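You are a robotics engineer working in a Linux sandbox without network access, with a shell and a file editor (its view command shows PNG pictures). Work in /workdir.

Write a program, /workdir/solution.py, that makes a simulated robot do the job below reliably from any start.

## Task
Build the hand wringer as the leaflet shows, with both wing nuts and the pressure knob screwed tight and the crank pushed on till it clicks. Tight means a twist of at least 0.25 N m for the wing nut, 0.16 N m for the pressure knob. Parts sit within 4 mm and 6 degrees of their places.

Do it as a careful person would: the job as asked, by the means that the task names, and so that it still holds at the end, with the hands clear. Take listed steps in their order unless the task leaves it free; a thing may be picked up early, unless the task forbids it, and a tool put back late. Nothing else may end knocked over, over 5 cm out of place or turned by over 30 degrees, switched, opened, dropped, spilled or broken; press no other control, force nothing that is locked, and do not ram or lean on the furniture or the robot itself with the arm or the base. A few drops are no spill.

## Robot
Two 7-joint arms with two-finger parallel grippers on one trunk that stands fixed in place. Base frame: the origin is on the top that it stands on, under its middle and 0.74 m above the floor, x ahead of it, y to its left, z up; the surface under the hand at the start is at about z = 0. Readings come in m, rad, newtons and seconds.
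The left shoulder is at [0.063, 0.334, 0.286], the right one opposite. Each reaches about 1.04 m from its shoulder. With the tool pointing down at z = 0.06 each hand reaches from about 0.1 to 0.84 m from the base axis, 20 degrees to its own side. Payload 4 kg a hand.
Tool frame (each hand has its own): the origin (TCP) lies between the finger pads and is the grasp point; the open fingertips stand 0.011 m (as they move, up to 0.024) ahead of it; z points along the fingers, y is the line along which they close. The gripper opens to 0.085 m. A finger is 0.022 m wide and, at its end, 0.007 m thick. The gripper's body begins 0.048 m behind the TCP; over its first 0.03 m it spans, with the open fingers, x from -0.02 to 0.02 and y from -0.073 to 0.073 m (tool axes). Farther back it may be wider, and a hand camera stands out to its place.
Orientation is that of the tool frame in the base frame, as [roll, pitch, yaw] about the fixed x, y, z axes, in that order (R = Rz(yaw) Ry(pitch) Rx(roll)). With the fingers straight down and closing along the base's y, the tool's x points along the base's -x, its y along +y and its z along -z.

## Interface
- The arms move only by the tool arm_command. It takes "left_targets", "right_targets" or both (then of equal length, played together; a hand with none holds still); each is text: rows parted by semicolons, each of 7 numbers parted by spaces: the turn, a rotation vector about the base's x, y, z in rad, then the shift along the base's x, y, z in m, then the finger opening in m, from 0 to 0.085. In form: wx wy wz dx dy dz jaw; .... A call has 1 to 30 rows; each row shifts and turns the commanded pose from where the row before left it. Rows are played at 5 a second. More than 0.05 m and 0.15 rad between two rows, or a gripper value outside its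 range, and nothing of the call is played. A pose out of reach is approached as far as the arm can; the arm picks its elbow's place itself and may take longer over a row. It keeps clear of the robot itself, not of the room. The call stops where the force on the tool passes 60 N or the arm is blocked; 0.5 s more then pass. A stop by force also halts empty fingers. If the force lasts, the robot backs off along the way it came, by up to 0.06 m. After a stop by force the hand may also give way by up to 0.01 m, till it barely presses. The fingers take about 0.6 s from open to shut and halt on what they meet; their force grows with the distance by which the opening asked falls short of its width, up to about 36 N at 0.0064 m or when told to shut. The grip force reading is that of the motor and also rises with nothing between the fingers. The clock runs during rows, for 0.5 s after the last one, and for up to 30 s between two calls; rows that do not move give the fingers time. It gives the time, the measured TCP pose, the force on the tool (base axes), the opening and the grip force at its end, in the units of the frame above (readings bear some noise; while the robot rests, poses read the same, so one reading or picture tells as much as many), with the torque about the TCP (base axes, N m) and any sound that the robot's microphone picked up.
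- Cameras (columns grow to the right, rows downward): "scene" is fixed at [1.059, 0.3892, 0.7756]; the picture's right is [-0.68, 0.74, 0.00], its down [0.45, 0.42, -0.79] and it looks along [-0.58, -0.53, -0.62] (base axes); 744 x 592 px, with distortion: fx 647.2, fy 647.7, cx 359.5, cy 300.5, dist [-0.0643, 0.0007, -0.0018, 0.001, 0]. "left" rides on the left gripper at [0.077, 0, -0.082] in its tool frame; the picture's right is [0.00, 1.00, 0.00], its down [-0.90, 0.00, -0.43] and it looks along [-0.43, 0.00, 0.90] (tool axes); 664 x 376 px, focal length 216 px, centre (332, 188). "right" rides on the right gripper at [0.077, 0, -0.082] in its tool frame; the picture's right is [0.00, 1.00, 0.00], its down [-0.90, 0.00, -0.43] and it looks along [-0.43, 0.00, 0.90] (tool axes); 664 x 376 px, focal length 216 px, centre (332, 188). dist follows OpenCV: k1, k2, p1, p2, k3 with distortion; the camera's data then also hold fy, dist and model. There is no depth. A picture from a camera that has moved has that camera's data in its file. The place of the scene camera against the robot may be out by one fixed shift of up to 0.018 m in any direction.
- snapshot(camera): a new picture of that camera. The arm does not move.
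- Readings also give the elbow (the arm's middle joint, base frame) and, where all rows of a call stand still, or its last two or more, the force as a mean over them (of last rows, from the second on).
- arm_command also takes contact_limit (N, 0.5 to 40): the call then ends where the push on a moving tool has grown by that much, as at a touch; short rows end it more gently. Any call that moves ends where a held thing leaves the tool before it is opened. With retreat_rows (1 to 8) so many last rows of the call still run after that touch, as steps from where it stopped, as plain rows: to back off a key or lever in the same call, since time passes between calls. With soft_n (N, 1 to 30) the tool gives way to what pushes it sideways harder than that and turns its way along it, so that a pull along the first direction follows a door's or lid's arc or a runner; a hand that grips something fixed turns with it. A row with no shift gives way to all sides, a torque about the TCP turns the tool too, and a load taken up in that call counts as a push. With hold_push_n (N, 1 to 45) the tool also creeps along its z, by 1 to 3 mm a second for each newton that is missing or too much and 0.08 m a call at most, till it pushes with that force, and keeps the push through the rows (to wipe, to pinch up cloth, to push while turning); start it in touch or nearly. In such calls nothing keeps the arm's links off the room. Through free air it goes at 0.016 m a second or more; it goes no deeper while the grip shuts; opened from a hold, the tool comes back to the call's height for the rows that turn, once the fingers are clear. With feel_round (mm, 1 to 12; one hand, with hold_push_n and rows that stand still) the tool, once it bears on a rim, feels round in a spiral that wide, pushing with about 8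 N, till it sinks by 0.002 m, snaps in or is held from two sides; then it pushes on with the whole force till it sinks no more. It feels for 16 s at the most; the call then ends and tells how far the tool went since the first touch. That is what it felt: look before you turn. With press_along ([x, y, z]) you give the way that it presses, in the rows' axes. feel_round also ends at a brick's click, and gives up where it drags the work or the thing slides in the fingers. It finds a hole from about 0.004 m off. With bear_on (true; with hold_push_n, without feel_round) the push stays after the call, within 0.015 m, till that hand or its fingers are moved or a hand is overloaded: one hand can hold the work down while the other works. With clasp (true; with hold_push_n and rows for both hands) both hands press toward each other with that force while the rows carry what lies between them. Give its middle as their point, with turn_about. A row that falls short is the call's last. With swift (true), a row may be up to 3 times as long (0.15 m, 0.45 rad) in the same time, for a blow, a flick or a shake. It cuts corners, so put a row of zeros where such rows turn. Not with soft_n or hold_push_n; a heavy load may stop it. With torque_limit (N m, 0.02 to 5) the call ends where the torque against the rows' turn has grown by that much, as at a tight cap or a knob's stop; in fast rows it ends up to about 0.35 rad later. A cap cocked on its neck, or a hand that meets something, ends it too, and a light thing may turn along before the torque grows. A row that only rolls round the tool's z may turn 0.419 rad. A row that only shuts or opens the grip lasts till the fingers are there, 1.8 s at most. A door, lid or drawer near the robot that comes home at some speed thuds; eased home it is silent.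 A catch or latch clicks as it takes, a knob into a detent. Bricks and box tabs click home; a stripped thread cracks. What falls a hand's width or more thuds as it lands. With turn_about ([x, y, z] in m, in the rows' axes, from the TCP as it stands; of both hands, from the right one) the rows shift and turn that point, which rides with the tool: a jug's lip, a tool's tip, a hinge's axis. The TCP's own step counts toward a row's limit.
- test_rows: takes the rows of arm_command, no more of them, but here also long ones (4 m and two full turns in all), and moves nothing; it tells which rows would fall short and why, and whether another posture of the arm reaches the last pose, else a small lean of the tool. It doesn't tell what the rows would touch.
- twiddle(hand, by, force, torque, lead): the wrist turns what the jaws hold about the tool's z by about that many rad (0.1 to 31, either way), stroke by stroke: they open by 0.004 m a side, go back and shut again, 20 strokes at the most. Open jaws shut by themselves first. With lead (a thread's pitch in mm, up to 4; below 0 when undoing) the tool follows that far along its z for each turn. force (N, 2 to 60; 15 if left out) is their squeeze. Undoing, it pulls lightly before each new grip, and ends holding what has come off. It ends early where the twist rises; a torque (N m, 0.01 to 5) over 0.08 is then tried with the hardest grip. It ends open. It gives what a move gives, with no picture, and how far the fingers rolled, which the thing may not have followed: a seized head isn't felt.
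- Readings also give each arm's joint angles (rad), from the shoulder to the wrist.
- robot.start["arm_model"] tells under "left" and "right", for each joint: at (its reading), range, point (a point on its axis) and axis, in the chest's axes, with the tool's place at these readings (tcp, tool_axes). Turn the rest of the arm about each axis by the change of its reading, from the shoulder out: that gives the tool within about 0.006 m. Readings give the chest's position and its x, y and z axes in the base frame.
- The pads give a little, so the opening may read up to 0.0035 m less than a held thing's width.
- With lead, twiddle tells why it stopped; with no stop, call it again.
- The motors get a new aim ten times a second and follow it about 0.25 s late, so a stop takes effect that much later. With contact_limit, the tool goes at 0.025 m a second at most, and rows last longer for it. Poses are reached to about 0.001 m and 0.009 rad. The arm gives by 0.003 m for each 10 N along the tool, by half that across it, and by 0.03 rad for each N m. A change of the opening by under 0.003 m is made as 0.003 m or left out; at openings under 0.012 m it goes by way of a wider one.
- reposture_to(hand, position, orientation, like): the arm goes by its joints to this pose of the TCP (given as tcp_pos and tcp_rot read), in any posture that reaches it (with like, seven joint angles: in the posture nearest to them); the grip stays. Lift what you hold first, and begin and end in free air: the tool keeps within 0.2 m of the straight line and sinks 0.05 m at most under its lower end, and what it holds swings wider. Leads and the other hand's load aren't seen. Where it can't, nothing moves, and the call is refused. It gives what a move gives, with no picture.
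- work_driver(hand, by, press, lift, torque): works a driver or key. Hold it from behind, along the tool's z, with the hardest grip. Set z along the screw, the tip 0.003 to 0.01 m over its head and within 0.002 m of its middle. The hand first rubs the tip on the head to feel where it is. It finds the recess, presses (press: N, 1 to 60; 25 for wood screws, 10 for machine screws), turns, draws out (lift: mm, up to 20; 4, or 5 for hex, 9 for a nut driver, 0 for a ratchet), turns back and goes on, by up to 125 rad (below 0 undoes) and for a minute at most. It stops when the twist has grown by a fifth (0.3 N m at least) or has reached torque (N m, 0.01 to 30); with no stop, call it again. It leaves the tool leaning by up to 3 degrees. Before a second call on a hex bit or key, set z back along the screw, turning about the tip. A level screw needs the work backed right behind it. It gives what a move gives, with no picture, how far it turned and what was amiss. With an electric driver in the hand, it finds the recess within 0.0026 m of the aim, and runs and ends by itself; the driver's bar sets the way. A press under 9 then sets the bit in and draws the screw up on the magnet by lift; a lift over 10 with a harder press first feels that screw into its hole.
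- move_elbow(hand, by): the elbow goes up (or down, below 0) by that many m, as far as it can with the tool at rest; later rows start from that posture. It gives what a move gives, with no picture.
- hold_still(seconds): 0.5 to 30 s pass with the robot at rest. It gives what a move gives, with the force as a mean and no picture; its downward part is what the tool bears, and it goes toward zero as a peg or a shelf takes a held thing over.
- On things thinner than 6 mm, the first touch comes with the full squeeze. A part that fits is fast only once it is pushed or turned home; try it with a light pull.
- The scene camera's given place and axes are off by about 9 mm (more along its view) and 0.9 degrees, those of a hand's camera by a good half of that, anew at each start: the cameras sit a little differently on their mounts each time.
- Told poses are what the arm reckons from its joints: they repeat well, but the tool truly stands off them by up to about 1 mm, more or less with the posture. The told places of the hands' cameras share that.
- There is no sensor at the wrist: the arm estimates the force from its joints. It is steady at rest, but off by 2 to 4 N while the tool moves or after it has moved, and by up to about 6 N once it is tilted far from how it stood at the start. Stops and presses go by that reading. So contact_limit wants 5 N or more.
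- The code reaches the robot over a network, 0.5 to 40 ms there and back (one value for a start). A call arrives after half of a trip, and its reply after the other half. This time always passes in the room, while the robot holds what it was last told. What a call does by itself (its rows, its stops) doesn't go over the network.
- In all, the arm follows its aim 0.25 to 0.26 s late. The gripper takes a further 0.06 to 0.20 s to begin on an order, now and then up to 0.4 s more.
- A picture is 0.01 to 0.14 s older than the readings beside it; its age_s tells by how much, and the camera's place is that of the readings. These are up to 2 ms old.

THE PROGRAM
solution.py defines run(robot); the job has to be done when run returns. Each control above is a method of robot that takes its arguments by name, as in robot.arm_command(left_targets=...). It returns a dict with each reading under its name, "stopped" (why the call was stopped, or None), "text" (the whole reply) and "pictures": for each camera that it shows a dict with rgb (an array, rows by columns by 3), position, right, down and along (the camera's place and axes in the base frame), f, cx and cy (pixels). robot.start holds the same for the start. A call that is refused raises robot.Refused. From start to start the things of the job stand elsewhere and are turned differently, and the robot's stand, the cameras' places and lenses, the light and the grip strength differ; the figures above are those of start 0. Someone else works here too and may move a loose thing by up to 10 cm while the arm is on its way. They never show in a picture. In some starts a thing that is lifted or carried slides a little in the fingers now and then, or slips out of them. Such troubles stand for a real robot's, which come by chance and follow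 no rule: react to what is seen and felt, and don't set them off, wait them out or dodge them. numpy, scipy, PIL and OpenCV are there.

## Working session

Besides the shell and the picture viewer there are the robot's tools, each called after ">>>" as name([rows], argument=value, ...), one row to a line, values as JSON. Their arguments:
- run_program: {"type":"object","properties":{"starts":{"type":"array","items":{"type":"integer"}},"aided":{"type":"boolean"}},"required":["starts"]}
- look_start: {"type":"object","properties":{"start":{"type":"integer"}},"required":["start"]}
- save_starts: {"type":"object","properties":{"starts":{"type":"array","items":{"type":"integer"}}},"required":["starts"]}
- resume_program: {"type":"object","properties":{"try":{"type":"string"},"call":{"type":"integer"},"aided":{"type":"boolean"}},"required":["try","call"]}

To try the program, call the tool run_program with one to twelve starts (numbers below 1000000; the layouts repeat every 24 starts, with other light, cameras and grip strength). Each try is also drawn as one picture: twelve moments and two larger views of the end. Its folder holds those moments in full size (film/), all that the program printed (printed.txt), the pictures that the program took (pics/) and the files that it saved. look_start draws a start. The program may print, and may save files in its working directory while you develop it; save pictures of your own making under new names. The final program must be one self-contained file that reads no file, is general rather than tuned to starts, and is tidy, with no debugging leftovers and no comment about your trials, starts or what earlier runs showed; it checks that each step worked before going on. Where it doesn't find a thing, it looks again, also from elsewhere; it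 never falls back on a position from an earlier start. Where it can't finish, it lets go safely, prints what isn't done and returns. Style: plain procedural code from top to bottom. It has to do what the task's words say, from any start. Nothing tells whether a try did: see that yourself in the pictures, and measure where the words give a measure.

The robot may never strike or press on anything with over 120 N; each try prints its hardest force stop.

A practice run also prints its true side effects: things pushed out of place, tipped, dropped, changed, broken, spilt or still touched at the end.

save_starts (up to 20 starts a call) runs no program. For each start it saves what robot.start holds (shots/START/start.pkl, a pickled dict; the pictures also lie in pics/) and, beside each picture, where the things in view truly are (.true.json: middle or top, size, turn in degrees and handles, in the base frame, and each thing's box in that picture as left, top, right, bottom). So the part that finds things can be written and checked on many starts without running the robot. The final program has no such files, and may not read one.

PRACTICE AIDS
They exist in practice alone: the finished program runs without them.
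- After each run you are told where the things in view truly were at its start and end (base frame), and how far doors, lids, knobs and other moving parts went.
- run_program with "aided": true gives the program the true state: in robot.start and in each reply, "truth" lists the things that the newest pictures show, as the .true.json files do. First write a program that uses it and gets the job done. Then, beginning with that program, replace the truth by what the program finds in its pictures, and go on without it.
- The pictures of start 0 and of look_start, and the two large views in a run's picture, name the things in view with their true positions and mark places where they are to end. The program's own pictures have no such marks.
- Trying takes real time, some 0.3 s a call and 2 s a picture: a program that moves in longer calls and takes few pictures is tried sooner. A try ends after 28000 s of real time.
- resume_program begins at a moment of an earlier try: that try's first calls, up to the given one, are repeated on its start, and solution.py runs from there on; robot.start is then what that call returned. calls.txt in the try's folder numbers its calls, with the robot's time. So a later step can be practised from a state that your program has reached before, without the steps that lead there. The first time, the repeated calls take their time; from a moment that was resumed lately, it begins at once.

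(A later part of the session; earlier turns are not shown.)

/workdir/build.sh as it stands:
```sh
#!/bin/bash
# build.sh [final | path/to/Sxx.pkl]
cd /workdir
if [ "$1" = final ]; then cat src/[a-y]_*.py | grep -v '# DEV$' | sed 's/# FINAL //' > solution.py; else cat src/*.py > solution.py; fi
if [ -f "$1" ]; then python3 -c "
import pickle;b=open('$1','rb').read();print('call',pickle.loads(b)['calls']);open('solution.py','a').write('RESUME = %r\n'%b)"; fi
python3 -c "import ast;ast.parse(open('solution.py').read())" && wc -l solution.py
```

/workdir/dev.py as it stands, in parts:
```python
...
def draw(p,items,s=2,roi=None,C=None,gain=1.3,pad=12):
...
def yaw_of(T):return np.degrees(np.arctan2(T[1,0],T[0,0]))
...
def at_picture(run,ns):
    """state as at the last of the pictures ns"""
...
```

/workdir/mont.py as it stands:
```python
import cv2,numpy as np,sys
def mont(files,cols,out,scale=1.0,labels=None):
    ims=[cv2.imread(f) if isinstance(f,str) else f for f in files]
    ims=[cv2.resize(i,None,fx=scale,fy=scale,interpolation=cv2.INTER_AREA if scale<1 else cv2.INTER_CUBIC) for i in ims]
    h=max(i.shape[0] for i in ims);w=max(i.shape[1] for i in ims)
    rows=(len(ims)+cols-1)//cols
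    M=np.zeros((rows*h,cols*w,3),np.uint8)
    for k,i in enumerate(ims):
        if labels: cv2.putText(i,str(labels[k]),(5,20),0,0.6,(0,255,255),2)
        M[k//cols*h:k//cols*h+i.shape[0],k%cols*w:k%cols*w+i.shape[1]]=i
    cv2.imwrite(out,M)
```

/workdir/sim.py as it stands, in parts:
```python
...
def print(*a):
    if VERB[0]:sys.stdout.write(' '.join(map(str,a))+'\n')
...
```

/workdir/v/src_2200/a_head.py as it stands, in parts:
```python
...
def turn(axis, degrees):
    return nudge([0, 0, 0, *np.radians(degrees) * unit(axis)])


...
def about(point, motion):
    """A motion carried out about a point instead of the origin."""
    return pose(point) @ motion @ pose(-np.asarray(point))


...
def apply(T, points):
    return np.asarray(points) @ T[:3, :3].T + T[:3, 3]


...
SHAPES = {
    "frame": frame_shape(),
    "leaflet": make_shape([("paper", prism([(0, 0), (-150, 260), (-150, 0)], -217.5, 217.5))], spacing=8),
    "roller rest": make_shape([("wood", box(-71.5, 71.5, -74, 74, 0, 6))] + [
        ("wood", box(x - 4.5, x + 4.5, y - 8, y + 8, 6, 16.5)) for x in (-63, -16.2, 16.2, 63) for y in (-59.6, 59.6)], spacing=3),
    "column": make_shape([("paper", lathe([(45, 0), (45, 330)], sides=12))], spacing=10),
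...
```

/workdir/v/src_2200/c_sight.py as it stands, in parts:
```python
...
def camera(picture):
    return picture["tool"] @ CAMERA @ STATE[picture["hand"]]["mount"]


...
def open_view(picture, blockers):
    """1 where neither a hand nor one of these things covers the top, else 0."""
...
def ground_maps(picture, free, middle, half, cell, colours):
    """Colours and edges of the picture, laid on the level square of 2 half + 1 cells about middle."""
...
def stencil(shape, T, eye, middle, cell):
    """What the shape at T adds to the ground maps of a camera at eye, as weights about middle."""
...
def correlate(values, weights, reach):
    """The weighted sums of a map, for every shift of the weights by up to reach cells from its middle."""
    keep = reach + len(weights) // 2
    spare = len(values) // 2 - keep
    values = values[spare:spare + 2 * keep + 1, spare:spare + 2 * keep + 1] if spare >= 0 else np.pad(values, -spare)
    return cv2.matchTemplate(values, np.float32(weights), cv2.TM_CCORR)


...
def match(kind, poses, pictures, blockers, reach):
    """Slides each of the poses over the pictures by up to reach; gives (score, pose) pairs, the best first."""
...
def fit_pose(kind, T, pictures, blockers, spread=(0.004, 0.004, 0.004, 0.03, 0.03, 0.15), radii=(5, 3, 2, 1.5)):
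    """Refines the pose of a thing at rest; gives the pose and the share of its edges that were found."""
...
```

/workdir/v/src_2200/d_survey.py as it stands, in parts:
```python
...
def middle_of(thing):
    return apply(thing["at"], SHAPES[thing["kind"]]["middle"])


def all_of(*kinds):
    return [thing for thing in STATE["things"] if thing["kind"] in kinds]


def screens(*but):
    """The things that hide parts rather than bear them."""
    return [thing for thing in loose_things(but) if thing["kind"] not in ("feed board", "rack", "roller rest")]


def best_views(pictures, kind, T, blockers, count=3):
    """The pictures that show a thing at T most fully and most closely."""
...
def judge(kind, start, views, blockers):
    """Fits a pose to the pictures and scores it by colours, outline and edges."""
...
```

```bash
cd /workdir && cat src/d_survey.py
```

```text
# ---------------------------------------------------------------- looking about

def view_pose(target, far, heading, slant):
    """The tool's pose at which the camera sees target from so far, so many degrees off the upright."""
    return (pose(target) @ turn(Z, heading) @ turn(Y, -slant) @ shift(z=far) @ turn(Y, 13.5) @ DOWN
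            @ pose(-CAMERA[:3, 3]))


def can_stand(hand, T):
    """The posture for T if the hand has room there, else None."""
    joints = posture(hand, T, reading(hand, "joint angles"))
    free = joints is not None and T[0, 3] > 0.04 and room_now(hand, joints) > 0
    return joints if free and way_clear(hand, [T], 0.025, STATE["floor"] + 0.01) else None


def look_from(hand, poses):
    """Takes a picture from the first of these poses that the hand can get to; gives a list of one picture or none."""
    for T in poses:
        joints = can_stand(hand, T)
        if joints is not None and travel(hand, T, joints, detours=False):
            return [take_picture(hand)]
    return []


def look_down(hand, target, far, headings, slant=13.5):
    """Takes a picture of a place, from as nearly above it as the arm allows."""
    toward = unit((STATE[hand]["shoulder"] - target) * (1, 1, 0))
    return look_from(hand, [view_pose(target + step * toward, far, heading, slant)
                            for step in (0, 0.04, -0.04, 0.08, -0.08, 0.12, 0.18, 0.24, 0.32) for heading in headings])


def heading_of(direction):
    return np.degrees(np.arctan2(direction[1], direction[0]))


def find_frame():
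    """Seeks the wringer's frame in front of the robot; gives its rough pose and the pictures taken."""
    pictures = []
    for x, y in ((0.35, -0.38), (0.35, -0.2), (0.55, -0.3), (0.35, -0.6), (0.35, 0), (0.2, -0.4)):
        pictures += look_down("right", np.array([x, y, 0]), 0.44, (90, 120, 60))
        if len(pictures) < 2:
            continue
        found = []
        for T in sweep("frame", pictures, (0.4, -0.25), 0.45, [], 2):
            middle = apply(T, SHAPES["frame"]["middle"])
            poses = [about(middle, turn(Z, half + yaw)) @ T for half in (0, 180) for yaw in (-4, -2, 0, 2, 4)]
            found += match("frame", poses, pictures, [], 0.04)
        score, T = max(found, key=lambda pair: pair[0])
        log("frame", score, T[:3, 3], heading_of(T[:3, 0]))  # DEV
        if score > 0.6:
            return T, pictures
    raise RuntimeError("the wringer's frame wasn't found")


def set_datum(hand, offset, pictures):
    """Shifts all that an arm reckons by an offset, so that both arms agree on where the frame stands."""
    arm = STATE[hand]
    arm.update(datum=offset, bias=arm["bias"] + offset, aim=pose(offset) @ arm["aim"])
    for picture in pictures:
        if picture["hand"] == hand:
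            picture["tool"] = pose(offset) @ picture["tool"]


def survey():
    """Finds the frame, calibrates both hand cameras on it and takes pictures of the whole top."""
    park("left")
    rough, pictures = find_frame()
    frame = {"kind": "frame", "at": rough}
    STATE["things"].append(frame)
    front = heading_of(rough[:3, 0])
    for hand, side in (("right", -1), ("left", 1)):
        views = []
        for heading, slant in ((0, 0), (90, 25), (180, 10), (270, 25)):
            heading = front + 90 - side * heading + 180 * (side > 0)
            views += look_down(hand, apply(rough, (0.012, 0, 0.05)), 0.34, (heading, heading + 20, heading - 20), slant)
        found, share = calibrate(hand, views, frame["at"])
        if share < 0.45:
            raise RuntimeError(f"the {hand} camera couldn't be calibrated")
        if hand == "right":
            frame["at"] = shift(z=-found[2, 3]) @ found
        pictures += views
        set_datum(hand, (frame["at"] - found)[:3, 3], pictures)
        for x, y in ((0.18, 0.1), (0.16, 0.3), (0.08, 0.48), (-0.05, 0.27)):
            heading = front + 90 * side
            pictures += look_down(hand, apply(rough, (x, side * y, 0)), 0.4, (heading, heading + 30, heading - 30))
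        park(hand)
    return pictures


def look_closer(frame, far):
    """Takes pictures of the top round the frame, piece by piece."""
    pictures = []
    for hand, side in (("right", -1), ("left", 1)):
        for y, x in itertools.product(np.arange(0.05, 0.6, 0.6 * far), np.arange(-0.06, 0.3, 0.55 * far)):
            heading = heading_of(frame[:3, 0]) + 90 * side
            pictures += look_down(hand, apply(frame, (x, side * y, 0)), far, (heading, heading + 60, heading - 60))
        park(hand)
    return pictures


def middle_of(thing):
    return apply(thing["at"], SHAPES[thing["kind"]]["middle"])


def all_of(*kinds):
    return [thing for thing in STATE["things"] if thing["kind"] in kinds]


def screens(*but):
    """The things that hide parts rather than bear them."""
    return [thing for thing in loose_things(but) if thing["kind"] not in ("feed board", "rack", "roller rest")]


def best_views(pictures, kind, T, blockers, count=3):
    """The pictures that show a thing at T most fully and most closely."""
    shape = SHAPES[kind]
    points = apply(T, shape["at"][::len(shape["at"]) // 25])
    merits = []
    for picture in pictures:
        C = camera(picture)
        local = apply(inv(C), points)
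        spots = pixels(picture, local)
        shown = (local[:, 2] > 0.03) & np.all((spots > 6) & (spots < np.subtract(picture["rgb"].shape[1::-1], 7)), 1)
        for other, B in picture["hands"] + models(blockers):
            shown &= ~hidden(other, apply(inv(B), points), apply(inv(B), C[:3, 3]))
        offset = C[:3, 3] - points.mean(0)
        merits.append(shown.mean() ** 3 * abs(offset[2]) / np.linalg.norm(offset) ** 2.5)
    return [pictures[i] for i in np.argsort(merits)[::-1][:count] if merits[i] > 0.15 * max(merits)]


def floors_under(kind, place):
    """The heights at which a thing over this place may rest."""
    floors = [0.0, FLOORS.get(kind, 0.0)]
    for thing in loose_things():
        if kind in SEATS and thing["kind"] not in (kind, "leaflet") and SHAPES[thing["kind"]]["radius"] > 0.06:
            spot = apply(inv(thing["at"]), place)[:2]
            floors += [high[2] + thing["at"][2, 3] for low, high in SHAPES[thing["kind"]]["bounds"]
                       if np.all(spot > low[:2] - 0.008) and np.all(spot < high[:2] + 0.008)]
    return [floor for i, floor in enumerate(floors)
            if floor < 0.03 and all(abs(floor - other) > 0.0045 for other in floors[:i])]


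def examine(kind, rough, pictures, blockers):
    """Tries the ways in which a thing may lie near a rough pose; gives the best as a thing with its score."""
    shape = SHAPES[kind]
    middle = apply(rough, shape["middle"])
    views = best_views(pictures, kind, rough, blockers)
    if not views:
        return {"kind": kind, "at": rough, "score": 0.0}
    if shape["radius"] < 0.06:
        poses = [T for floor in floors_under(kind, middle) for T in rest_poses(kind, middle, floor, 16)]
    else:
        poses = [shift(z=floor - lowest(shape, rough)) @ about(middle, turn(Z, half + yaw)) @ rough
                 for floor in floors_under(kind, middle) for half in (0, 180) for yaw in (-4, -2, 0, 2, 4)]
    starts = []
    for _, T in match(kind, poses, views, blockers, 0.012):
        if len(starts) < 4 and all(angle(T, other) > 20 or distance(T, other) > 0.004 for other in starts):
            starts.append(T)
    return max((judge(kind, T, views, blockers) for T in starts + [rough]), key=lambda thing: thing["score"])


def judge(kind, start, views, blockers):
    """Fits a pose to the pictures and scores it by colours, outline and edges."""
    shape = SHAPES[kind]
    tip, sink = (0.04, 0.001) if shape["radius"] < 0.06 else (0.002, 0.0004)
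    T, share = fit_pose(kind, start, views, blockers, (0.004, 0.004, sink, tip, tip, 0.15), (3, 2, 2, 1.5))
    afloat = max(0.0, abs(lowest(shape, T) - lowest(shape, start)) - 0.002)
    score = match(kind, [T], views, blockers, 0)[0][0] + share - 50 * afloat
    log("    judge", kind, apply(T, SHAPES[kind]["middle"]), T[2, :3], "%.0f" % heading_of(T[:3, 0]), "score %.2f share %.2f" % (score, share))  # DEV
    return {"kind": kind, "at": T, "score": score}


def overlap(a, b):
    """Whether two findings claim the same piece of the top."""
    return (np.linalg.norm((middle_of(a) - middle_of(b))[:2]) < 0.014
            or clearance(SHAPES[a["kind"]], a["at"], SHAPES[b["kind"]], b["at"], 0.001) < -0.005)


def print_map(picture):
    """Above 0 where the picture shows printed paper, below 0 where it doesn't, and 0 where a hand is in the way."""
    free = open_view(picture, [])
    paper = cv2.blur(colour_shares(picture["tones"], {"paper"})["paper"] * free, (5, 5))
    paper = cv2.morphologyEx(paper, cv2.MORPH_CLOSE, np.ones((45, 45)))
    ink = free * (cv2.morphologyEx(picture["tones"][..., 2], cv2.MORPH_BLACKHAT, np.ones((21, 21))) > 0.4)
    return np.pad((np.minimum(2 * paper, 15 * cv2.blur(ink, (61, 61))).clip(0, 1) - 0.5) * free, 1)


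def find_leaflet(pictures, frame):
    """Finds the leaflet on its stand: roughly by its print, then by its outline and edges."""
    shape = SHAPES["leaflet"]
    sheet = [(-0.15 * up, y, 0.26 * up) for up in np.linspace(0.05, 0.95, 7) for y in np.linspace(-0.21, 0.21, 22)]
    views = [(picture, print_map(picture)) for picture in pictures]

    def most_printed(poses):
        points, merits = np.array([apply(T, sheet) for T in poses]), 0
        for picture, printed in views:
            spots = pixels(picture, apply(inv(camera(picture)), points)) + 1
            spots = spots.clip(0, np.subtract(printed.shape[::-1], 1)).astype(int)
            merits = merits + printed[spots[..., 1], spots[..., 0]].sum(1)
        return poses[merits.argmax()]

    def best_fit(poses):
        return max((fit_pose("leaflet", T, pictures, [frame], (0.02, 0.02, 1e-4, 1e-4, 1e-4, 0.05), (12, 8, 5, 3, 2))
                    for T in poses), key=lambda pair: pair[1])

    T = most_printed([frame["at"] @ shift(x, y) for x, y in itertools.product(np.arange(-0.7, 0.7, 0.03), repeat=2)])
    T = best_fit(about(apply(T, shape["middle"]), turn(Z, 180 * (T[:3, 0] @ frame["at"][:3, 0] < 0))) @ T
                 for T in sweep("leaflet", pictures, apply(T, shape["middle"]), 0.2, [frame], 5))[0]
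    T = most_printed([T @ shift(y=slide) for slide in np.arange(-0.2, 0.2, 0.005)])
    T, share = best_fit(T @ shift(y=slide) for slide in (-0.03, -0.015, 0, 0.015, 0.03))
    return {"kind": "leaflet", "at": T, "score": share}


def find_rack(pictures, blockers):
    """Finds the rack under the two washers."""
    first, second = (middle_of(washer) for washer in all_of("washer"))
    found = []
    for a, b in ((first, second), (second, first)):
        T = pose((a + b) * (0.5, 0.5, 0)) @ turn(Z, heading_of(b - a) - 90) @ shift(y=0.03515)
        views = best_views(pictures, "rack", T, blockers, 4)
        found += [judge("rack", T, views, blockers)] if views else []
    rack = max(found, key=lambda thing: thing["score"])
    return {**rack, "usual": rack["score"]}


COUNTS = ({"top bar": 1, "lower roller": 1, "upper roller": 1, "leaf spring": 1, "drip pan": 1, "feed board": 1},
          {"lower bearing": 2, "upper bearing": 2, "washer": 2, "wing nut": 2, "pressure knob": 1, "crank": 1})


def take_stock(pictures, least):
    """Finds the parts that aren't known yet in the pictures, the long ones first, if they score at least so much."""
    frame = all_of("frame")[0]
    for counts in COUNTS:
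        blockers = screens()
        found = []
        for kind, count in counts.items():
            if len(all_of(kind)) < count:
                places = sweep(kind, pictures, apply(frame["at"], (0.05, 0, 0)), 0.66, blockers, count + 2)
                found += [examine(kind, T, pictures, blockers) for T in places]
        for thing in sorted(found, key=lambda thing: -thing["score"]):
            log("  found", thing["kind"], middle_of(thing), "%.2f" % thing["score"])  # DEV
            if (len(all_of(thing["kind"])) < counts[thing["kind"]] and thing["score"] > least
                    and not any(overlap(thing, other) for other in STATE["things"])):
                STATE["things"].append({**thing, "usual": thing["score"]})


def outline_top():
    """Notes how far the top is known to go: it bears the middles of all things."""
    STATE["top"] = ConvexHull([middle_of(thing)[:2] for thing in STATE["things"]]).equations


def map_the_top():
    """Finds the frame, the leaflet, every part and what the parts lie on."""
    pictures = survey()
    frame = all_of("frame")[0]
    STATE["things"].append(find_leaflet([p for p in pictures if p["hand"] == "right"], frame))
    STATE["floor"] = 0.05
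    for least, far in ((1.15, 0.3), (1, 0.24), (0.8, None)):
        take_stock(pictures, least)
        missing = [kind for counts in COUNTS for kind, count in counts.items() if len(all_of(kind)) < count]
        if not missing:
            break
        log("TROUBLE missing", missing)  # DEV
        if not far:
            raise RuntimeError("not found: " + ", ".join(missing))
        pictures += look_closer(frame["at"], far)
    STATE["things"].append(find_rack(pictures, all_of("frame", "leaflet")))
    lower, upper = (thing["at"] for thing in all_of("lower roller") + all_of("upper roller"))
    STATE["things"].append({"kind": "roller rest", "usual": 1.2,
                            "at": pose((lower + upper)[:3, 3] * (0.5, 0.5, 0)) @ turn(Z, heading_of(lower[:3, 0]))})
    outline_top()


def level(thing):
    """Takes the noise out of the pose of a thing that lies flat."""
    kind, middle = thing["kind"], middle_of(thing)
    for (down, _), likeness in itertools.product(RESTS[kind], likenesses(kind)[:2]):
        now = (thing["at"] @ likeness)[:3, :3] @ down
        if between(now, -Z) < (8 if kind == "washer" else 3):
            thing["at"] = about(middle, turn_onto(now, -Z)) @ thing["at"]
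            break
    if kind == "washer":
        thing["at"] = shift(z=max(0, -lowest(SHAPES[kind], thing["at"]))) @ thing["at"]


def refind(thing, pictures, reach, doubt=0.7):
    """Seeks a thing within reach of where it was, asking for this share of its usual score; tells whether it was found."""
    kind, blockers = thing["kind"], screens(thing)
    places = [thing["at"]] if lowest(SHAPES[kind], thing["at"]) < 0.03 else []
    for T in sweep(kind, pictures, middle_of(thing), reach, blockers, 2) if pictures else ():
        if not places or np.linalg.norm((apply(T, SHAPES[kind]["middle"]) - middle_of(thing))[:2]) > 0.008:
            places.append(T)
    found = [examine(kind, T, pictures, blockers) for T in places]
    found = [one for one in found if one["score"] > doubt * min(thing["usual"], 1.8)
             and not any(overlap(one, other) for other in blockers)]
    if found:
        best = max(found, key=lambda one: one["score"] - np.linalg.norm(middle_of(one) - middle_of(thing)))
        log("refound", kind, "%.2f" % best["score"], "moved", (middle_of(best) - middle_of(thing)) / MM, "%.1f" % angle(best["at"], thing["at"]), "low %.1f" % (lowest(SHAPES[kind], best["at"]) / MM))  # DEV
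        thing.update(best, lost=False, place=None)
        level(thing)
    return bool(found)
```

```bash
cd /workdir && cat src/c_sight.py
```

```text
# ---------------------------------------------------------------- pictures

CAMERA = shift(0.077, 0, -0.0815) @ turn(Y, -25.5) @ turn(Z, 90)
# Means and spreads of log(red / green), log(blue / green) and log(green), each less that of the wooden top.
TONES = {
    "wood": ((0.0, 0.0, -0.05), (0.065, 0.07, 0.35)),
    "green": ((-0.46, 0.08, -0.75), (0.14, 0.09, 0.33)),
    "red": ((0.72, 0.07, -1.05), (0.18, 0.12, 0.42)),
    "black": ((-0.07, 0.18, -1.2), (0.08, 0.13, 0.38)),
    "brown": ((0.15, 0.08, -0.72), (0.07, 0.09, 0.3)),
    "brass": ((0.07, -0.42, -0.65), (0.12, 0.22, 0.5)),
    "slate": ((-0.21, 0.35, -0.95), (0.08, 0.11, 0.33)),
    "steel": ((-0.14, 0.26, -0.2), (0.07, 0.1, 0.42)),
    "blue": ((-0.3, 0.44, -0.5), (0.07, 0.08, 0.35)),
    "cream": ((-0.09, 0.15, 0.0), (0.04, 0.05, 0.33)),
    "paper": ((-0.14, 0.26, 0.2), (0.06, 0.09, 0.3)),
}


def read_picture(hand, shot):
    u, _, vt = np.linalg.svd(np.array([shot["right"], shot["down"], shot["along"]]).T)
    rgb = shot["rgb"].astype(np.float32)
    red, green, blue = cv2.split(np.log(rgb + 10))
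    tones = cv2.merge([red - green, blue - green, green])
    coarse = cv2.blur(tones, (3, 3))[::4, ::4].reshape(-1, 3)
    wood = coarse[(coarse[:, 0] > 0) & (coarse[:, 0] < 0.4) & (coarse[:, 1] < -0.15) & (coarse[:, 2] > 4.6)]
    arm = STATE[hand]
    if len(wood) > 0.1 * len(coarse) or "wood" not in arm:
        arm["wood"] = np.median(wood if len(wood) else coarse, axis=0)
    picture = {"hand": hand, "tool": pose(shot["position"] + arm["datum"], u @ vt) @ inv(CAMERA), "rgb": rgb,
               "tones": tones - arm["wood"],
               "lens": np.array([[shot["f"], 0, shot["cx"] - 0.5], [0, shot["f"], shot["cy"] - 0.5], [0, 0, 1]])}
    picture["hands"] = [(hand_model(reading(h, "grip_width"), h != hand), picture["tool"] if h == hand else tool(h))
                        for h in HANDS]
    return picture


def take_picture(hand):
    shot = order("snapshot", camera=hand)["pictures"][hand]
    picture = read_picture(hand, shot)
    keep_picture(hand, shot, picture)  # DEV
    arm = STATE[hand]
    change = 0.3 * (picture["tool"] - arm["aim"])[:3, 3]
    arm["bias"], arm["aim"] = arm["bias"] + change, pose(change) @ arm["aim"]
    return picture


def camera(picture):
    return picture["tool"] @ CAMERA @ STATE[picture["hand"]]["mount"]


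def pixels(picture, points):
    """Where points, given in the camera's frame, fall in the picture."""
    return (points / np.maximum(points[..., 2:], 0.005)) @ picture["lens"][:2].T


def fill(canvas, points, value):
    outline = cv2.convexHull(np.round(points.clip(-5000, 5000) * 16).astype(np.int32))
    cv2.fillConvexPoly(canvas, outline, value, shift=4)


def open_view(picture, blockers):
    """1 where neither a hand nor one of these things covers the top, else 0."""
    free = np.ones(picture["rgb"].shape[:2], np.float32)
    to_camera = inv(camera(picture))
    for shape, T in picture["hands"] + [(SHAPES[thing["kind"]], thing["at"]) for thing in blockers]:
        for corners in shape["corners"]:
            points = apply(to_camera @ T, corners)
            if points[:, 2].min() > 0.005:
                fill(free, pixels(picture, points), 0)
    return cv2.erode(free, np.ones((3, 3)))


# ---------------------------------------------------------------- matching shapes, seen from above

def colour_odds(tones):
    """For each colour, how well every cell's tones agree with it."""
    return {colour: (1 + cv2.transform(np.square((tones - np.float32(mean)) / np.float32(spread)), np.ones((1, 3))) / 5)
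            ** -4 / np.float32(np.prod(spread)) for colour, (mean, spread) in TONES.items()}


def colour_shares(tones, colours):
    """For each of these colours, how likely every cell is to show it."""
    odds = colour_odds(tones)
    rest = 0.25 * sum(odds.values()) + odds["wood"] + 0.01
    return {colour: odds[colour] / (0.75 * odds[colour] + rest - (colour == "wood") * odds["wood"]) for colour in colours}


def edge_field(image, faint):
    """Two maps that hold the edges' doubled angle; edges much stronger than faint count as one."""
    image = cv2.GaussianBlur(image, (0, 0), 0.7)
    gx, gy = (cv2.Sobel(image, cv2.CV_32F, *way, scale=0.125).reshape(*image.shape[:2], -1) for way in ((1, 0), (0, 1)))
    power = np.sum(gx * gx + gy * gy, 2) + faint ** 2
    return {"cos": np.sum(gx * gx - gy * gy, 2) / power, "sin": np.sum(2 * gx * gy, 2) / power}


def ground_maps(picture, free, middle, half, cell, colours):
    """Colours and edges of the picture, laid on the level square of 2 half + 1 cells about middle."""
    size = 2 * half + 1
    C = camera(picture)
    step = cell / 2
    low = np.asarray(middle) - (size - 0.5) * step * np.array([1, 1, 0])
    plane = np.array([[step, 0, low[0]], [0, step, low[1]], [0, 0, low[2]], [0, 0, 1]])
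    H = picture["lens"] @ inv(C)[:3] @ plane
    flat = cv2.warpPerspective(np.dstack([picture["tones"], free]), H, (2 * size, 2 * size),
                               flags=cv2.INTER_LINEAR | cv2.WARP_INVERSE_MAP)
    flat = cv2.resize(flat, (size, size), interpolation=cv2.INTER_AREA)
    cells = 2 * np.arange(size)
    ahead = H[2, 0] * cells + H[2, 1] * cells[:, None] + H[2, 2] > 0.02
    seen = cv2.erode(np.float32((flat[..., 3] > 0.99) & ahead), np.ones((3, 3)))
    tones = np.ascontiguousarray(flat[..., :3])
    maps = colour_shares(tones, colours) | edge_field(tones, 0.04)
    if colours == {"wood"}:
        disc = cv2.getStructuringElement(cv2.MORPH_ELLIPSE, (2 * round(0.007 / cell) + 1,) * 2)
        dark = cv2.morphologyEx(tones[..., 2], cv2.MORPH_BLACKHAT, disc)
        maps["spot"] = (2.5 * (dark - 1.5 * cv2.GaussianBlur(dark, (0, 0), 0.008 / cell))).clip(0, 1)
    return {name: np.float32(values * seen) for name, values in maps.items()}, seen


def stencil(shape, T, eye, middle, cell):
    """What the shape at T adds to the ground maps of a camera at eye, as weights about middle."""
    def cast(points):
        points = apply(T, points)
        return (eye + (points - eye) * (eye[2] - middle[2]) / (eye[2] - points[:, 2:]).clip(0.02) - middle)[:, :2] / cell

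    half = min(int(np.abs(cast(shape["points"])).max()) + 5, 150)
    names = list(dict.fromkeys(shape["colours"]))
    labels, sketch = np.zeros((2, 6 * half + 3, 6 * half + 3), np.uint8)
    local_eye = apply(inv(T), eye)
    for piece in np.argsort([-np.linalg.norm(corners.mean(0) - local_eye) for corners in shape["corners"]]):
        outline, name = 3 * (cast(shape["corners"][piece]) + half) + 1, shape["colours"][piece]
        fill(labels, outline, names.index(name) + 1)
        fill(sketch, outline, names.index(name) + 1 + int(piece) * (name == "wood"))
    spots = np.zeros((2 * half + 1,) * 2, np.float32)
    for place, normal, radius in shape["holes"]:
        if normal @ unit(local_eye - place) > 0.5:
            spot = cast(place[None])[0] + half
            cv2.circle(sketch, np.round(3 * spot + 1).astype(int), round(3 * radius / cell), 9, -1)
            cv2.circle(spots, np.round(spot).astype(int), 1, 1, -1)

    def shrink(canvas):
        return cv2.resize(np.float32(canvas), spots.shape, interpolation=cv2.INTER_AREA)

    masks = {name: shrink(labels == i + 1) for i, name in enumerate(names)}
    weights = edge_field(shrink(sketch), 0.2)
    total = np.hypot(weights["cos"], weights["sin"]).sum() + 1e-6
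    weights = {name: 1.5 * (values - cv2.GaussianBlur(values, (0, 0), 2.5)) / total for name, values in weights.items()}
    body = sum(masks.values())
    roots = {name: np.sqrt(mask.sum() + 1e-6) for name, mask in masks.items()}
    ring = cv2.dilate(body, np.ones((7, 7))) - cv2.dilate(body, np.ones((3, 3)))
    for name, mask in masks.items():
        share = roots[name] / sum(roots.values())
        weights[name] = share * (mask / roots[name] ** 2 - (name != "wood") * ring / (ring.sum() + 1e-6))
    if names == ["wood"]:
        weights["wood"] *= 0.5
        weights["spot"] = 0.5 * spots / (spots.sum() + 1e-6)
    return weights, body / (body.sum() + 1e-6)


def correlate(values, weights, reach):
    """The weighted sums of a map, for every shift of the weights by up to reach cells from its middle."""
    keep = reach + len(weights) // 2
    spare = len(values) // 2 - keep
    values = values[spare:spare + 2 * keep + 1, spare:spare + 2 * keep + 1] if spare >= 0 else np.pad(values, -spare)
    return cv2.matchTemplate(values, np.float32(weights), cv2.TM_CCORR)


def resting(kind, down, place, yaw):
    """The pose of a thing that lies with this direction of its own pointing down, its middle over place."""
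    shape = SHAPES[kind]
    T = turn(Z, yaw) @ (turn(X, 180) if down[2] == 1 else turn_onto(down, -Z)) @ pose(-shape["middle"])
    return shift(place[0], place[1], place[2] - lowest(shape, T)) @ T


def rest_poses(kind, place, floor, degrees):
    return [resting(kind, down, (place[0], place[1], floor), yaw) for down, period in RESTS[kind]
            for yaw in np.linspace(0, period, int(period / degrees) + 1, endpoint=False)]


def sweep(kind, pictures, middle, reach, blockers, count):
    """The likeliest places of a kind within reach of middle, judged from all the pictures laid over each other."""
    shape = SHAPES[kind]
    cell = 0.002 if shape["radius"] < 0.14 and reach < 0.3 else 0.003
    middle = np.array([middle[0], middle[1], LEVELS[kind]])
    cells = int(reach / cell)
    half = cells + int(shape["radius"] / cell) + 6
    grid = np.arange(-half, half + 1) * cell
    sums, total = {}, 1e-3
    for picture in pictures:
        maps, seen = ground_maps(picture, open_view(picture, blockers), middle, half, cell, set(shape["colours"]))
        x, y, z = camera(picture)[:3, 3] - middle
        weight = np.float32(seen * (z * z / ((grid - x) ** 2 + (grid[:, None] - y) ** 2 + z * z)) ** 3)
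        sums = {name: sums.get(name, 0) + values * weight for name, values in maps.items()}
        total = total + weight
    maps = {name: values / total for name, values in sums.items()}
    poses = rest_poses(kind, middle, 0, np.degrees(0.009 / shape["radius"]))
    best, which = np.full((2 * cells + 1,) * 2, -1.0, np.float32), np.zeros((2 * cells + 1,) * 2, int)
    for number, T in enumerate(poses):
        weights = stencil(shape, T, middle + 50 * Z, middle, cell)[0]
        score = sum(correlate(maps[name], values, cells) for name, values in weights.items())
        which[score > best] = number
        best = np.maximum(best, score)
    places = []
    for _ in range(count):
        row, column = np.unravel_index(best.argmax(), best.shape)
        places.append(shift((column - cells) * cell, (row - cells) * cell) @ poses[which[row, column]])
        log("  sweep", kind, "%.2f" % best.max(), apply(places[-1], shape["middle"]))  # DEV
        cv2.circle(best, (int(column), int(row)), int(0.025 / cell), -1, -1)
    return places


def match(kind, poses, pictures, blockers, reach):
    """Slides each of the poses over the pictures by up to reach; gives (score, pose) pairs, the best first."""
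    shape = SHAPES[kind]
    cell = float(np.clip(shape["radius"] / 40, 0.0012, 0.004))
    middle = apply(poses[0], shape["middle"])
    middle[2] = min(middle[2], LEVELS[kind]) if kind == "frame" else middle[2]
    cells = int(reach / cell)
    views = [(camera(picture)[:3, 3], *ground_maps(picture, open_view(picture, blockers), middle,
                                                   cells + int(1.7 * shape["radius"] / cell) + 8, cell,
                                                   set(shape["colours"]))) for picture in pictures]
    found = []
    for T in poses:
        score, cover = 0, 0
        for eye, maps, seen in views:
            weights, body = stencil(shape, T, eye, middle, cell)
            score = score + sum(correlate(maps[name], values, cells) for name, values in weights.items())
            cover = cover + correlate(seen, body, cells)
        score = score / np.maximum(cover, 0.6 * len(views))
        row, column = np.unravel_index(score.argmax(), score.shape)
        found.append((float(score.max()), shift((column - cells) * cell, (row - cells) * cell) @ T))
    return sorted(found, key=lambda pair: -pair[0])


# ---------------------------------------------------------------- fitting edges

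def visible_edges(picture, shape, T, C, blockers):
    """The edge samples of a shape at T that a camera at C sees."""
    eye = apply(inv(T), C[:3, 3])
    front = [np.sum((eye - shape["at"]) * shape[normal], 1) > 0 for normal in ("n1", "n2")]
    index = np.flatnonzero((front[0] != front[1]) | (front[0] & front[1] & shape["sharp"]))
    points = apply(inv(C) @ T, shape["at"][index])
    spot = pixels(picture, points)
    index = index[(points[:, 2] > 0.02) & np.all((spot > 4) & (spot < np.subtract(picture["rgb"].shape[1::-1], 5)), 1)]
    for other, B in [(shape, T), *blockers]:
        points, eye = apply(inv(B) @ T, shape["at"][index]), apply(inv(B), C[:3, 3])
        if len(index) and np.linalg.norm(np.cross(unit(points - eye), other["middle"] - eye), axis=1).min() < other["radius"]:
            index = index[~hidden(other, points, eye)]
    return index


def trace_edges(picture, shape, T, C, blockers, radius):
    """Seeks the picture's edge across each visible sample: gives samples, spots found, normals, weights, lengths."""
    index = visible_edges(picture, shape, T, C, blockers)
    if not len(index):
        return np.zeros((0, 3)), np.zeros((0, 2)), np.zeros((0, 2)), np.zeros(0), np.zeros(0)
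    points = shape["at"][index]
    spot = pixels(picture, apply(inv(C) @ T, points))
    along = pixels(picture, apply(inv(C) @ T, points + 1e-4 * shape["tangent"][index])) - spot
    length = np.minimum(np.linalg.norm(along, axis=1) * 1e4 * shape["length"][index], 4)
    along = unit(along + 1e-12)
    across = along[:, ::-1] * (-1, 1)
    steps = np.arange(-radius - 1, radius + 1.01, 0.5)
    profile = sum(cv2.remap(picture["rgb"], np.float32((spot + k * along)[:, None] + steps[:, None] * across[:, None]),
                            None, cv2.INTER_CUBIC, borderMode=cv2.BORDER_REPLICATE) for k in (-1, 0, 1)) / 3
    slope, steps = np.linalg.norm(profile[:, 2:] - profile[:, :-2], axis=2), steps[1:-1]
    inner = slope[:, 1:-1]
    merit = np.minimum(inner, 40) * np.exp(-0.5 * (steps[1:-1] / (0.6 * radius)) ** 2) * (
        (inner >= slope[:, 2:]) & (inner > slope[:, :-2]))
    peak, rows = merit.argmax(1) + 1, np.arange(len(index))
    before, top, after = slope[rows, peak - 1], slope[rows, peak], slope[rows, peak + 1]
    offset = steps[peak] + (0.25 * (before - after) / np.minimum(before - 2 * top + after, -1e-6)).clip(-0.5, 0.5)
    strength = ((top - 5) / 20).clip(0, 1) * (merit.max(1) > 0)
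    return points, spot + offset[:, None] * across, across, strength, length


def fit_edges(scene, spread, radii):
    """Finds the offsets, each expected within its spread, at which the shapes' edges lie on those of the pictures.

    scene(offsets) lists (picture, shape, its pose, the camera's pose, what may hide it). Gives the offsets, the share
    of the edges that were found, and the offsets' uncertainty.
    """
    spread = np.asarray(spread, float)
    x = np.zeros(len(spread))
    for radius in radii:
        traces = [trace_edges(*view, radius) for view in scene(x * spread)]

        def misses(values):
            return np.concatenate([np.sum((pixels(picture, apply(inv(C) @ T, points)) - spots) * across, 1)
                                   for (picture, _, T, C, _), (points, spots, across, _, _)
                                   in zip(scene(values * spread), traces)])

        strength, length = (np.concatenate([trace[k] for trace in traces]) for k in (3, 4))
        start = misses(x)
        slopes = np.array([(misses(x + 0.01 * e) - start) / 0.01 for e in np.eye(len(x))]).T
        change = np.zeros(len(x))
        for _ in range(6):
            weight = strength * length / 3 / (1 + ((start + slopes @ change) / (0.35 * radius)) ** 2) ** 2
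            weight = weight / (0.5 + 0.15 * radius) ** 2
            stiffness = slopes.T @ (slopes * weight[:, None]) + np.eye(len(x))
            change = -np.linalg.solve(stiffness, slopes.T @ (weight * start) + x)
        x = x + change
    found = np.sum(length * np.sqrt(strength) * np.exp(-0.5 * ((start + slopes @ change) / 0.6) ** 2))
    return x * spread, found / max(length.sum(), 30), np.sqrt(np.diag(np.linalg.inv(stiffness))) * spread


def scan_edges(shape, poses, views):
    """How well the edges that show at the first of the poses lie on those of the pictures at each of them."""
    scores = np.zeros(len(poses))
    for picture, C, hiding in views:
        index = visible_edges(picture, shape, poses[0], C, hiding)
        if len(index):
            moves = inv(C) @ np.array(poses)
            spots, ahead = (pixels(picture, points @ moves[:, :3, :3].transpose(0, 2, 1) + moves[:, None, :3, 3])
                            for points in (shape["at"][index], shape["at"][index] + 1e-4 * shape["tangent"][index]))
            along = ahead - spots
            length = np.minimum(np.linalg.norm(along[0], axis=1) * 1e4 * shape["length"][index], 4)
            doubled = 2 * np.arctan2(along[..., 0], -along[..., 1])
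            cos, sin = (cv2.remap(values, np.float32(spots), None, cv2.INTER_LINEAR)
                        for values in edge_field(picture["rgb"], 7).values())
            scores += (cos * np.cos(doubled) + sin * np.sin(doubled)) @ length
    return scores


def models(things):
    return [(SHAPES[thing["kind"]], thing["at"]) for thing in things]


def fit_pose(kind, T, pictures, blockers, spread=(0.004, 0.004, 0.004, 0.03, 0.03, 0.15), radii=(5, 3, 2, 1.5)):
    """Refines the pose of a thing at rest; gives the pose and the share of its edges that were found."""
    shape = SHAPES[kind]
    middle = apply(T, shape["middle"])

    def moved(offsets):
        return about(middle, nudge(offsets)) @ T

    views = [(picture, camera(picture), picture["hands"] + models(blockers)) for picture in pictures]
    offsets, share, _ = fit_edges(lambda x: [(p, shape, moved(x), C, hiding) for p, C, hiding in views], spread, radii)
    return moved(offsets), share


def calibrate(hand, pictures, rough):
    """Finds how the camera sits on the hand from pictures of the frame; gives the frame's pose for this hand and the
    share of its edges that were found."""
    shape = SHAPES["frame"]
    spread = np.array([0.006] * 3 + [0.012] * 3 + [0.01, 0.01, 0.0015, 0.002, 0.002, 0.05])
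    STATE[hand]["mount"] = np.eye(4)

    def scene(x):
        return [(p, shape, rough @ nudge(x[6:]), camera(p) @ nudge(x[:6]), p["hands"]) for p in pictures]

    def outline(picture, T, C):
        return pixels(picture, apply(inv(C) @ T, shape["corners"][0])).ravel()

    turned = [rough @ turn(Z, yaw) for yaw in range(-4, 5)]
    seen = [outline(p, match("frame", turned, [p], [], 0.05)[0][1], camera(p)) for p in pictures]
    start = spread * least_squares(lambda x: np.r_[x, *((outline(p, T, C) - there) / 3 for (p, _, T, C, _), there
                                                        in zip(scene(x * spread), seen))], 0 * spread, loss="soft_l1").x
    offsets, share, _ = fit_edges(lambda x: scene(start + x), spread, (8, 6, 5, 4, 3, 3, 2, 2, 1.5))
    offsets += start
    STATE[hand]["mount"] = nudge(offsets[:6])
    log("calibrated", hand, offsets[:3] / MM, offsets[3:6], offsets[6:9] / MM, offsets[9:], share)  # DEV
    return rough @ nudge(offsets[6:]), share
```

```bash
cd /workdir && cat dev.py ed.py res.py; for r in runs/031_start*; do echo $r $(grep -c "refound lower roller" $r/log.txt) $(grep "refound lower roller" $r/log.txt | head -3 | cut -c21-75 | tr '\n' '|'); done
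```

```text
import glob,os,sys
for f in sorted(glob.glob('/workdir/src/*.py')): exec(compile(open(f).read(),f,'exec'))
from mont import mont
VERB=[False]
def log(*a):
    if VERB[0]:print(*a)
def boot(i=0):
    STATE.clear();STATE['reading']=pickle.load(open(f'shots/{i%24}/start.pkl','rb'));STATE['things']=[]
    for h in HANDS:set_up_arm(h)
def oldpic(f,hand='right'):
    c=pickle.load(open(f,'rb'));p=read_picture(hand,c);p['hands']=p['hands'][HANDS.index(hand):][:1];return p
def loadpic(run,n,state=False):
    d=pickle.load(open(glob.glob(f'runs/{run}*/P%03d.pkl'%n)[0],'rb'));d['shot']['rgb']=cv2.imdecode(d['shot']['rgb'],1)
    STATE['reading']={**STATE['reading'],**d['reading']}
    if state:STATE['things']=d['state']['things'];STATE[d['hand']]['mount']=d['state']['mount']
    STATE[d['hand']]['datum']=d['state']['arms'][d['hand']].get('datum',np.zeros(3)) if 'arms' in d['state'] else np.zeros(3)
    p=read_picture(d['hand'],d['shot']);p['number']=n;return p
def draw(p,items,s=2,roi=None,C=None,gain=1.3,pad=12):
    C=camera(p) if C is None else C
    im=(255*(p['rgb'][:,:,::-1]/255.)**(1/gain)).astype(np.uint8)
    im=cv2.resize(im,None,fx=s,fy=s,interpolation=cv2.INTER_CUBIC);U=[]
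    items=[(SHAPES[k] if isinstance(k,str) else k,T) for k,T in items]
    for shape,T in items:
        i=visible_edges(p,shape,T,C,[])
        if not len(i):continue
        d=shape['tangent'][i]*shape['length'][i][:,None]*0.25
        A,B=(pixels(p,apply(inv(C)@T,shape['at'][i]+k*d)) for k in(-1,1));U.append(A)
        for a,b in zip(A,B):cv2.line(im,tuple((((a+.5)*s-.5)*16).astype(int)),tuple((((b+.5)*s-.5)*16).astype(int)),(255,0,255),1,cv2.LINE_AA,4)
    if roi=='auto' and U:
        U=np.vstack(U);lo=np.maximum(U.min(0)-pad,0).astype(int);hi=(U.max(0)+pad).astype(int);roi=(*lo,*(hi-lo))
    if roi and roi!='auto': im=im[roi[1]*s:(roi[1]+roi[3])*s,roi[0]*s:(roi[0]+roi[2])*s]
    return np.ascontiguousarray(im)
def yaw_of(T):return np.degrees(np.arctan2(T[1,0],T[0,0]))
def load_survey(run):
    boot(0);P=[loadpic(run,k) for k in range(18)]
    for h,k in(('right',9),('left',17)):
        d=pickle.load(open(glob.glob(f'runs/{run}*/P%03d.pkl'%k)[0],'rb'));STATE[h]['mount']=d['state']['mount']
    STATE['things']=d['state']['things'][:1];return P
def ray(p,u,v):
    C=camera(p);return C[:3,3],C[:3,:3]@np.linalg.solve(p['lens'],[u,v,1])
def onz(p,u,v,z=0):
    o,d=ray(p,u,v);return o+d*(z-o[2])/d[2]
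def at_picture(run,ns):
    """state as at the last of the pictures ns"""
    boot(int(run.split('start')[1]))
    d=pickle.load(open(glob.glob(f'runs/{run}*/P%03d.pkl'%ns[-1])[0],'rb'))
    S=pickle.load(open(sorted(glob.glob(f'runs/{run}*/S*.pkl'))[0],'rb'))
    STATE.update({k:v for k,v in S.items() if k in('top','floor')});[STATE[h].update(d['state']['arms'][h]) for h in HANDS];STATE['things']=d['state']['things']
    for h in HANDS:
        if STATE[h]['held']:
            t=STATE[h]['held']['thing'];STATE[h]['held']['thing']=min(all_of(t['kind']),key=lambda o:distance(o['at'],t['at']))
    return [loadpic(run,n) for n in ns]
def at_step(run,n):
    last=sorted(glob.glob(f'runs/{run}*/P*.pkl'))
    S=pickle.load(open(glob.glob(f'runs/{run}*/S%02d.pkl'%n)[0],'rb'))
    at_picture(run,[S['count']]);[STATE[h].update(S.pop(h)) for h in HANDS];STATE.update(S);STATE.setdefault('mishaps',[])
    add_columns()
    for t in STATE['things']:t.setdefault('usual',t.get('score'))
    for h in HANDS:STATE[h]['parked']=arm_spine(h,posture(h,parking(h)))
COL={'brown':(40,70,120),'green':(60,130,50),'steel':(170,170,170),'black':(30,30,30),'red':(40,40,200),'cream':(190,225,235),'blue':(160,110,70),'slate':(90,70,60),'brass':(40,160,200),'wood':(110,170,215),'paper':(235,235,235),'hand':(200,0,200)}
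def topview(extra=(),k=650,things=None):
    im=np.full((int(1.0*k),int(1.6*k),3),255,np.uint8)
    def uv(P):P=np.atleast_2d(P);return np.c_[(P[:,1]+1.0)*k,(P[:,0]+0.15)*k]
    for h in HANDS:cv2.circle(im,uv(STATE[h]['shoulder'])[0].astype(int),int(.047*k),(0,0,0),1)
    items=[(SHAPES[t['kind']],t['at']) for t in (things or STATE['things'])]+list(extra)
    ps=[(apply(T,c),col) for s,T in items for c,col in zip(s['corners'],s['colours'])]
    for P,col in sorted(ps,key=lambda p:p[0][:,2].max()):
        H=cv2.convexHull((uv(P)*16).astype(np.int32))
        if col!='hand':cv2.fillConvexPoly(im,H,COL[col],cv2.LINE_AA,4)
        cv2.polylines(im,[H],True,(0,0,0) if col!='hand' else COL[col],1,cv2.LINE_AA,4)
    return im
def add_columns():
    if not all_of('column'):STATE['things']+=[{'kind':'column','at':pose(STATE[h]['shoulder']*(1,1,0))} for h in HANDS]
    if not all_of('mast'):STATE['things']+=[{'kind':'mast','at':np.eye(4)}]
def sub(path, a, b, new):
    s=open(path).read();i=s.index(a);j=s.index(b,i) if b else len(s);open(path,'w').write(s[:i]+new+s[j:])
def rep(path,a,b):
    s=open(path).read();assert a in s,a;open(path,'w').write(s.replace(a,b))
A,B,C,D,E,F,Y,ZZ=('src/%s.py'%n for n in 'a_head b_motion c_sight d_survey e_plan f_hands y_run z_dev'.split())
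# res.py RUN:CHECKPOINT:FIRST:LAST[:flag] ... embeds several checkpoints in the dev build
import sys,os,pickle,glob,re
os.system('./build.sh >/dev/null');R={}
for a in sys.argv[1:]:
    run,cp,first,last,*flags=a.split(':')
    S=pickle.load(open(glob.glob(f'runs/{run}*/S%02d.pkl'%int(cp))[0],'rb'))
    m=[l.split() for l in open(glob.glob(f'runs/{run}*/log.txt')[0]) if l.startswith(f'CHECKPOINT {int(cp)} ')][0]
    S.update(step=int(first),last=int(last),mishaps=[],drop=None)
    for t in S['things']:
        t.pop('baffling',None)
        if t['kind']=='roller rest':t.setdefault('usual',1.2)
    for f in flags:
        if f.startswith('lost='):
            [t for t in S['things'] if t['kind']==f[5:].replace('_',' ') and not t.get('fitted')][0]['lost']=True
        else:S[f.replace('_',' ')]=True
    R[float(m[5])]=pickle.dumps(S);print(run,'call',S['calls'],'clock',m[5])
open('solution.py','a').write('RESUME = %r\n'%R)
runs/031_start124 1 1.77 moved [0.188 0.061 0.251] 0.0 low 6.1|
runs/031_start125 1 1.80 moved [ 0.213 -0.189 0.094] 0.1 low 5.9|
runs/031_start126 1 1.64 moved [-0.119 -0.613 -0.051] 0.1 low 5.9|
runs/031_start127 1 1.64 moved [ 0.262 0.272 -0.406] 0.0 low 5.8|
runs/031_start128 14 1.70 moved [33.374 1.454 -0.145] 180.0 low 5.5| 1.73 moved [-33.194 -1.304 0.214] 180.0 low 5.7| 1.67 moved [32.95 1.654 0.178] 179.9 low 5.8|
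runs/031_start129 1 1.82 moved [0.351 0.113 0.825] 0.1 low 6.4|
runs/031_start130 2 1.48 moved [ 0.137 -0.623 0.248] 0.2 low 6.4| 1.51 moved [1.418 0.145 0.068] 0.0 low 6.3|
runs/031_start131 1 1.80 moved [-0.118 0.157 -0.343] 0.0 low 5.5|
runs/031_start132 1 1.82 moved [-0.194 0.212 -0.24 ] 0.1 low 5.5|
runs/031_start133 1 1.71 moved [ 0.473 -0.216 0.014] 0.0 low 6.2|
runs/031_start134 1 1.67 moved [ 0.024 -0.032 -0.168] 0.0 low 6.0|
runs/031_start135 14 1.63 moved [31.973 -5.699 0.426] 180.0 low 6.3| 1.71 moved [-32.127 5.692 -0.26 ] 179.9 low 6.0| 1.63 moved [32.634 -5.779 0.104] 179.9 low 6.2|
```

```bash
cd /workdir && cat > t53.py <<'E'
from dev import *
for run,ns in (('031_start128',[82,83]),('031_start128',[84,85]),('031_start135',[37,38]),('031_start135',[39,40])):
    P=at_picture(run,ns);t=all_of('lower roller')[0];bl=screens(t)
    A=t['at'];mid=apply(A,(0,0,0));B=about(mid,turn(Z,180))@A
    print(run,ns,'yaw',yaw_of(A),middle_of(t),'usual',t['usual'])
    for T in (A,B):
        print('  views',[p['number'] for p in best_views(P,'lower roller',T,bl)],['%.2f/%.2f'%(match('lower roller',[T],[p],bl,0)[0][0],fit_pose('lower roller',T,[p],bl,(0.004,0.004,.0004,.002,.002,0.15),(3,2,2,1.5))[1]) for p in P],'both %.2f'%judge('lower roller',T,P,bl)['score'])
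P=at_picture('031_start128',[82,83]);t=all_of('lower roller')[0]
cv2.imwrite('v/a.png',np.vstack([draw(p,[('lower roller',t['at'])],s=1) for p in P]))
E
python3 t53.py
```

```text
031_start128 [82, 83] yaw 92.24608306152551 [ 0.349 -0.522  0.026] usual 1.7582446158538811
  views [83, 82] ['0.75/0.88', '0.79/0.86'] both 1.61
  views [83, 82] ['0.85/0.75', '1.04/0.83'] both 1.70
031_start128 [84, 85] yaw -87.7248833315109 [ 0.383 -0.521  0.026] usual 1.7582446158538811
  views [85, 84] ['0.71/0.75', '1.02/0.81'] both 1.59
  views [85, 84] ['1.00/0.89', '0.81/0.90'] both 1.73
031_start135 [37, 38] yaw 79.82104763581076 [ 0.335 -0.541  0.026] usual 1.6492860205793463
  views [38, 37] ['0.66/0.79', '0.75/0.79'] both 1.47
  views [37, 38] ['0.87/0.68', '0.97/0.81'] both 1.62
031_start135 [39, 40] yaw -100.13518534480104 [ 0.367 -0.546  0.026] usual 1.6492860205793463
  views [40, 39] ['0.63/0.72', '0.99/0.84'] both 1.54
  views [40, 39] ['1.03/0.83', '0.77/0.84'] both 1.71
```

View /workdir/v/a.png

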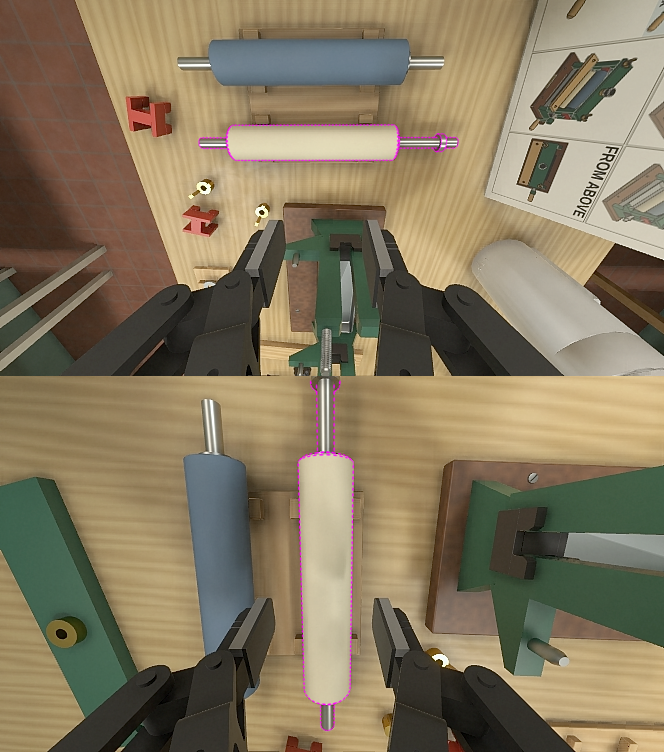

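```bash
cd /workdir && cat > t54.py <<'E'
from dev import *
P=at_picture('031_start128',[82,83]);t=all_of('lower roller')[0];bl=screens(t);kind='lower roller';shape=SHAPES[kind]
A=t['at'];B=about(apply(A,(0,0,0)),turn(Z,180))@A;ims=[]
print(shape['radius'],shape['middle'])
for p in P:
  for T in (A,B):
    cell=float(np.clip(shape["radius"] / 40, 0.0012, 0.004));middle=apply(T,shape['middle'])
    maps,seen=ground_maps(p,open_view(p,bl),middle,int(1.7*shape['radius']/cell)+8,cell,set(shape['colours']))
    w,body=stencil(shape,T,camera(p)[:3,3],middle,cell)
    print(p['number'],{n:round(float(correlate(maps[n],v,0)[0,0]),2) for n,v in w.items()},'cover',correlate(seen,body,0),len(body),len(seen))
    k=(len(seen)-len(body))//2;b=np.pad(body/body.max(),k) if k>=0 else body[-k:k,-k:k]/body.max()
    ims.append(cv2.resize(np.uint8(255*np.dstack([maps['steel'],maps['cream'],b*.5+.2*seen]).clip(0,1)),None,fx=2,fy=2,interpolation=0))
cv2.imwrite('v/a.png',np.hstack(ims))
E
python3 t54.py
```

```text
0.1492053953448065 [0.    0.017 0.   ]
82 {'cos': 0.25, 'sin': 0.06, 'cream': 0.31, 'steel': 0.14} cover [[1.]] 91 153
82 {'cos': 0.22, 'sin': 0.03, 'cream': 0.52, 'steel': 0.07} cover [[0.996]] 91 153
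83 {'cos': 0.23, 'sin': 0.05, 'cream': 0.34, 'steel': 0.14} cover [[0.952]] 93 153
83 {'cos': 0.29, 'sin': 0.05, 'cream': 0.57, 'steel': 0.06} cover [[0.932]] 93 153
```

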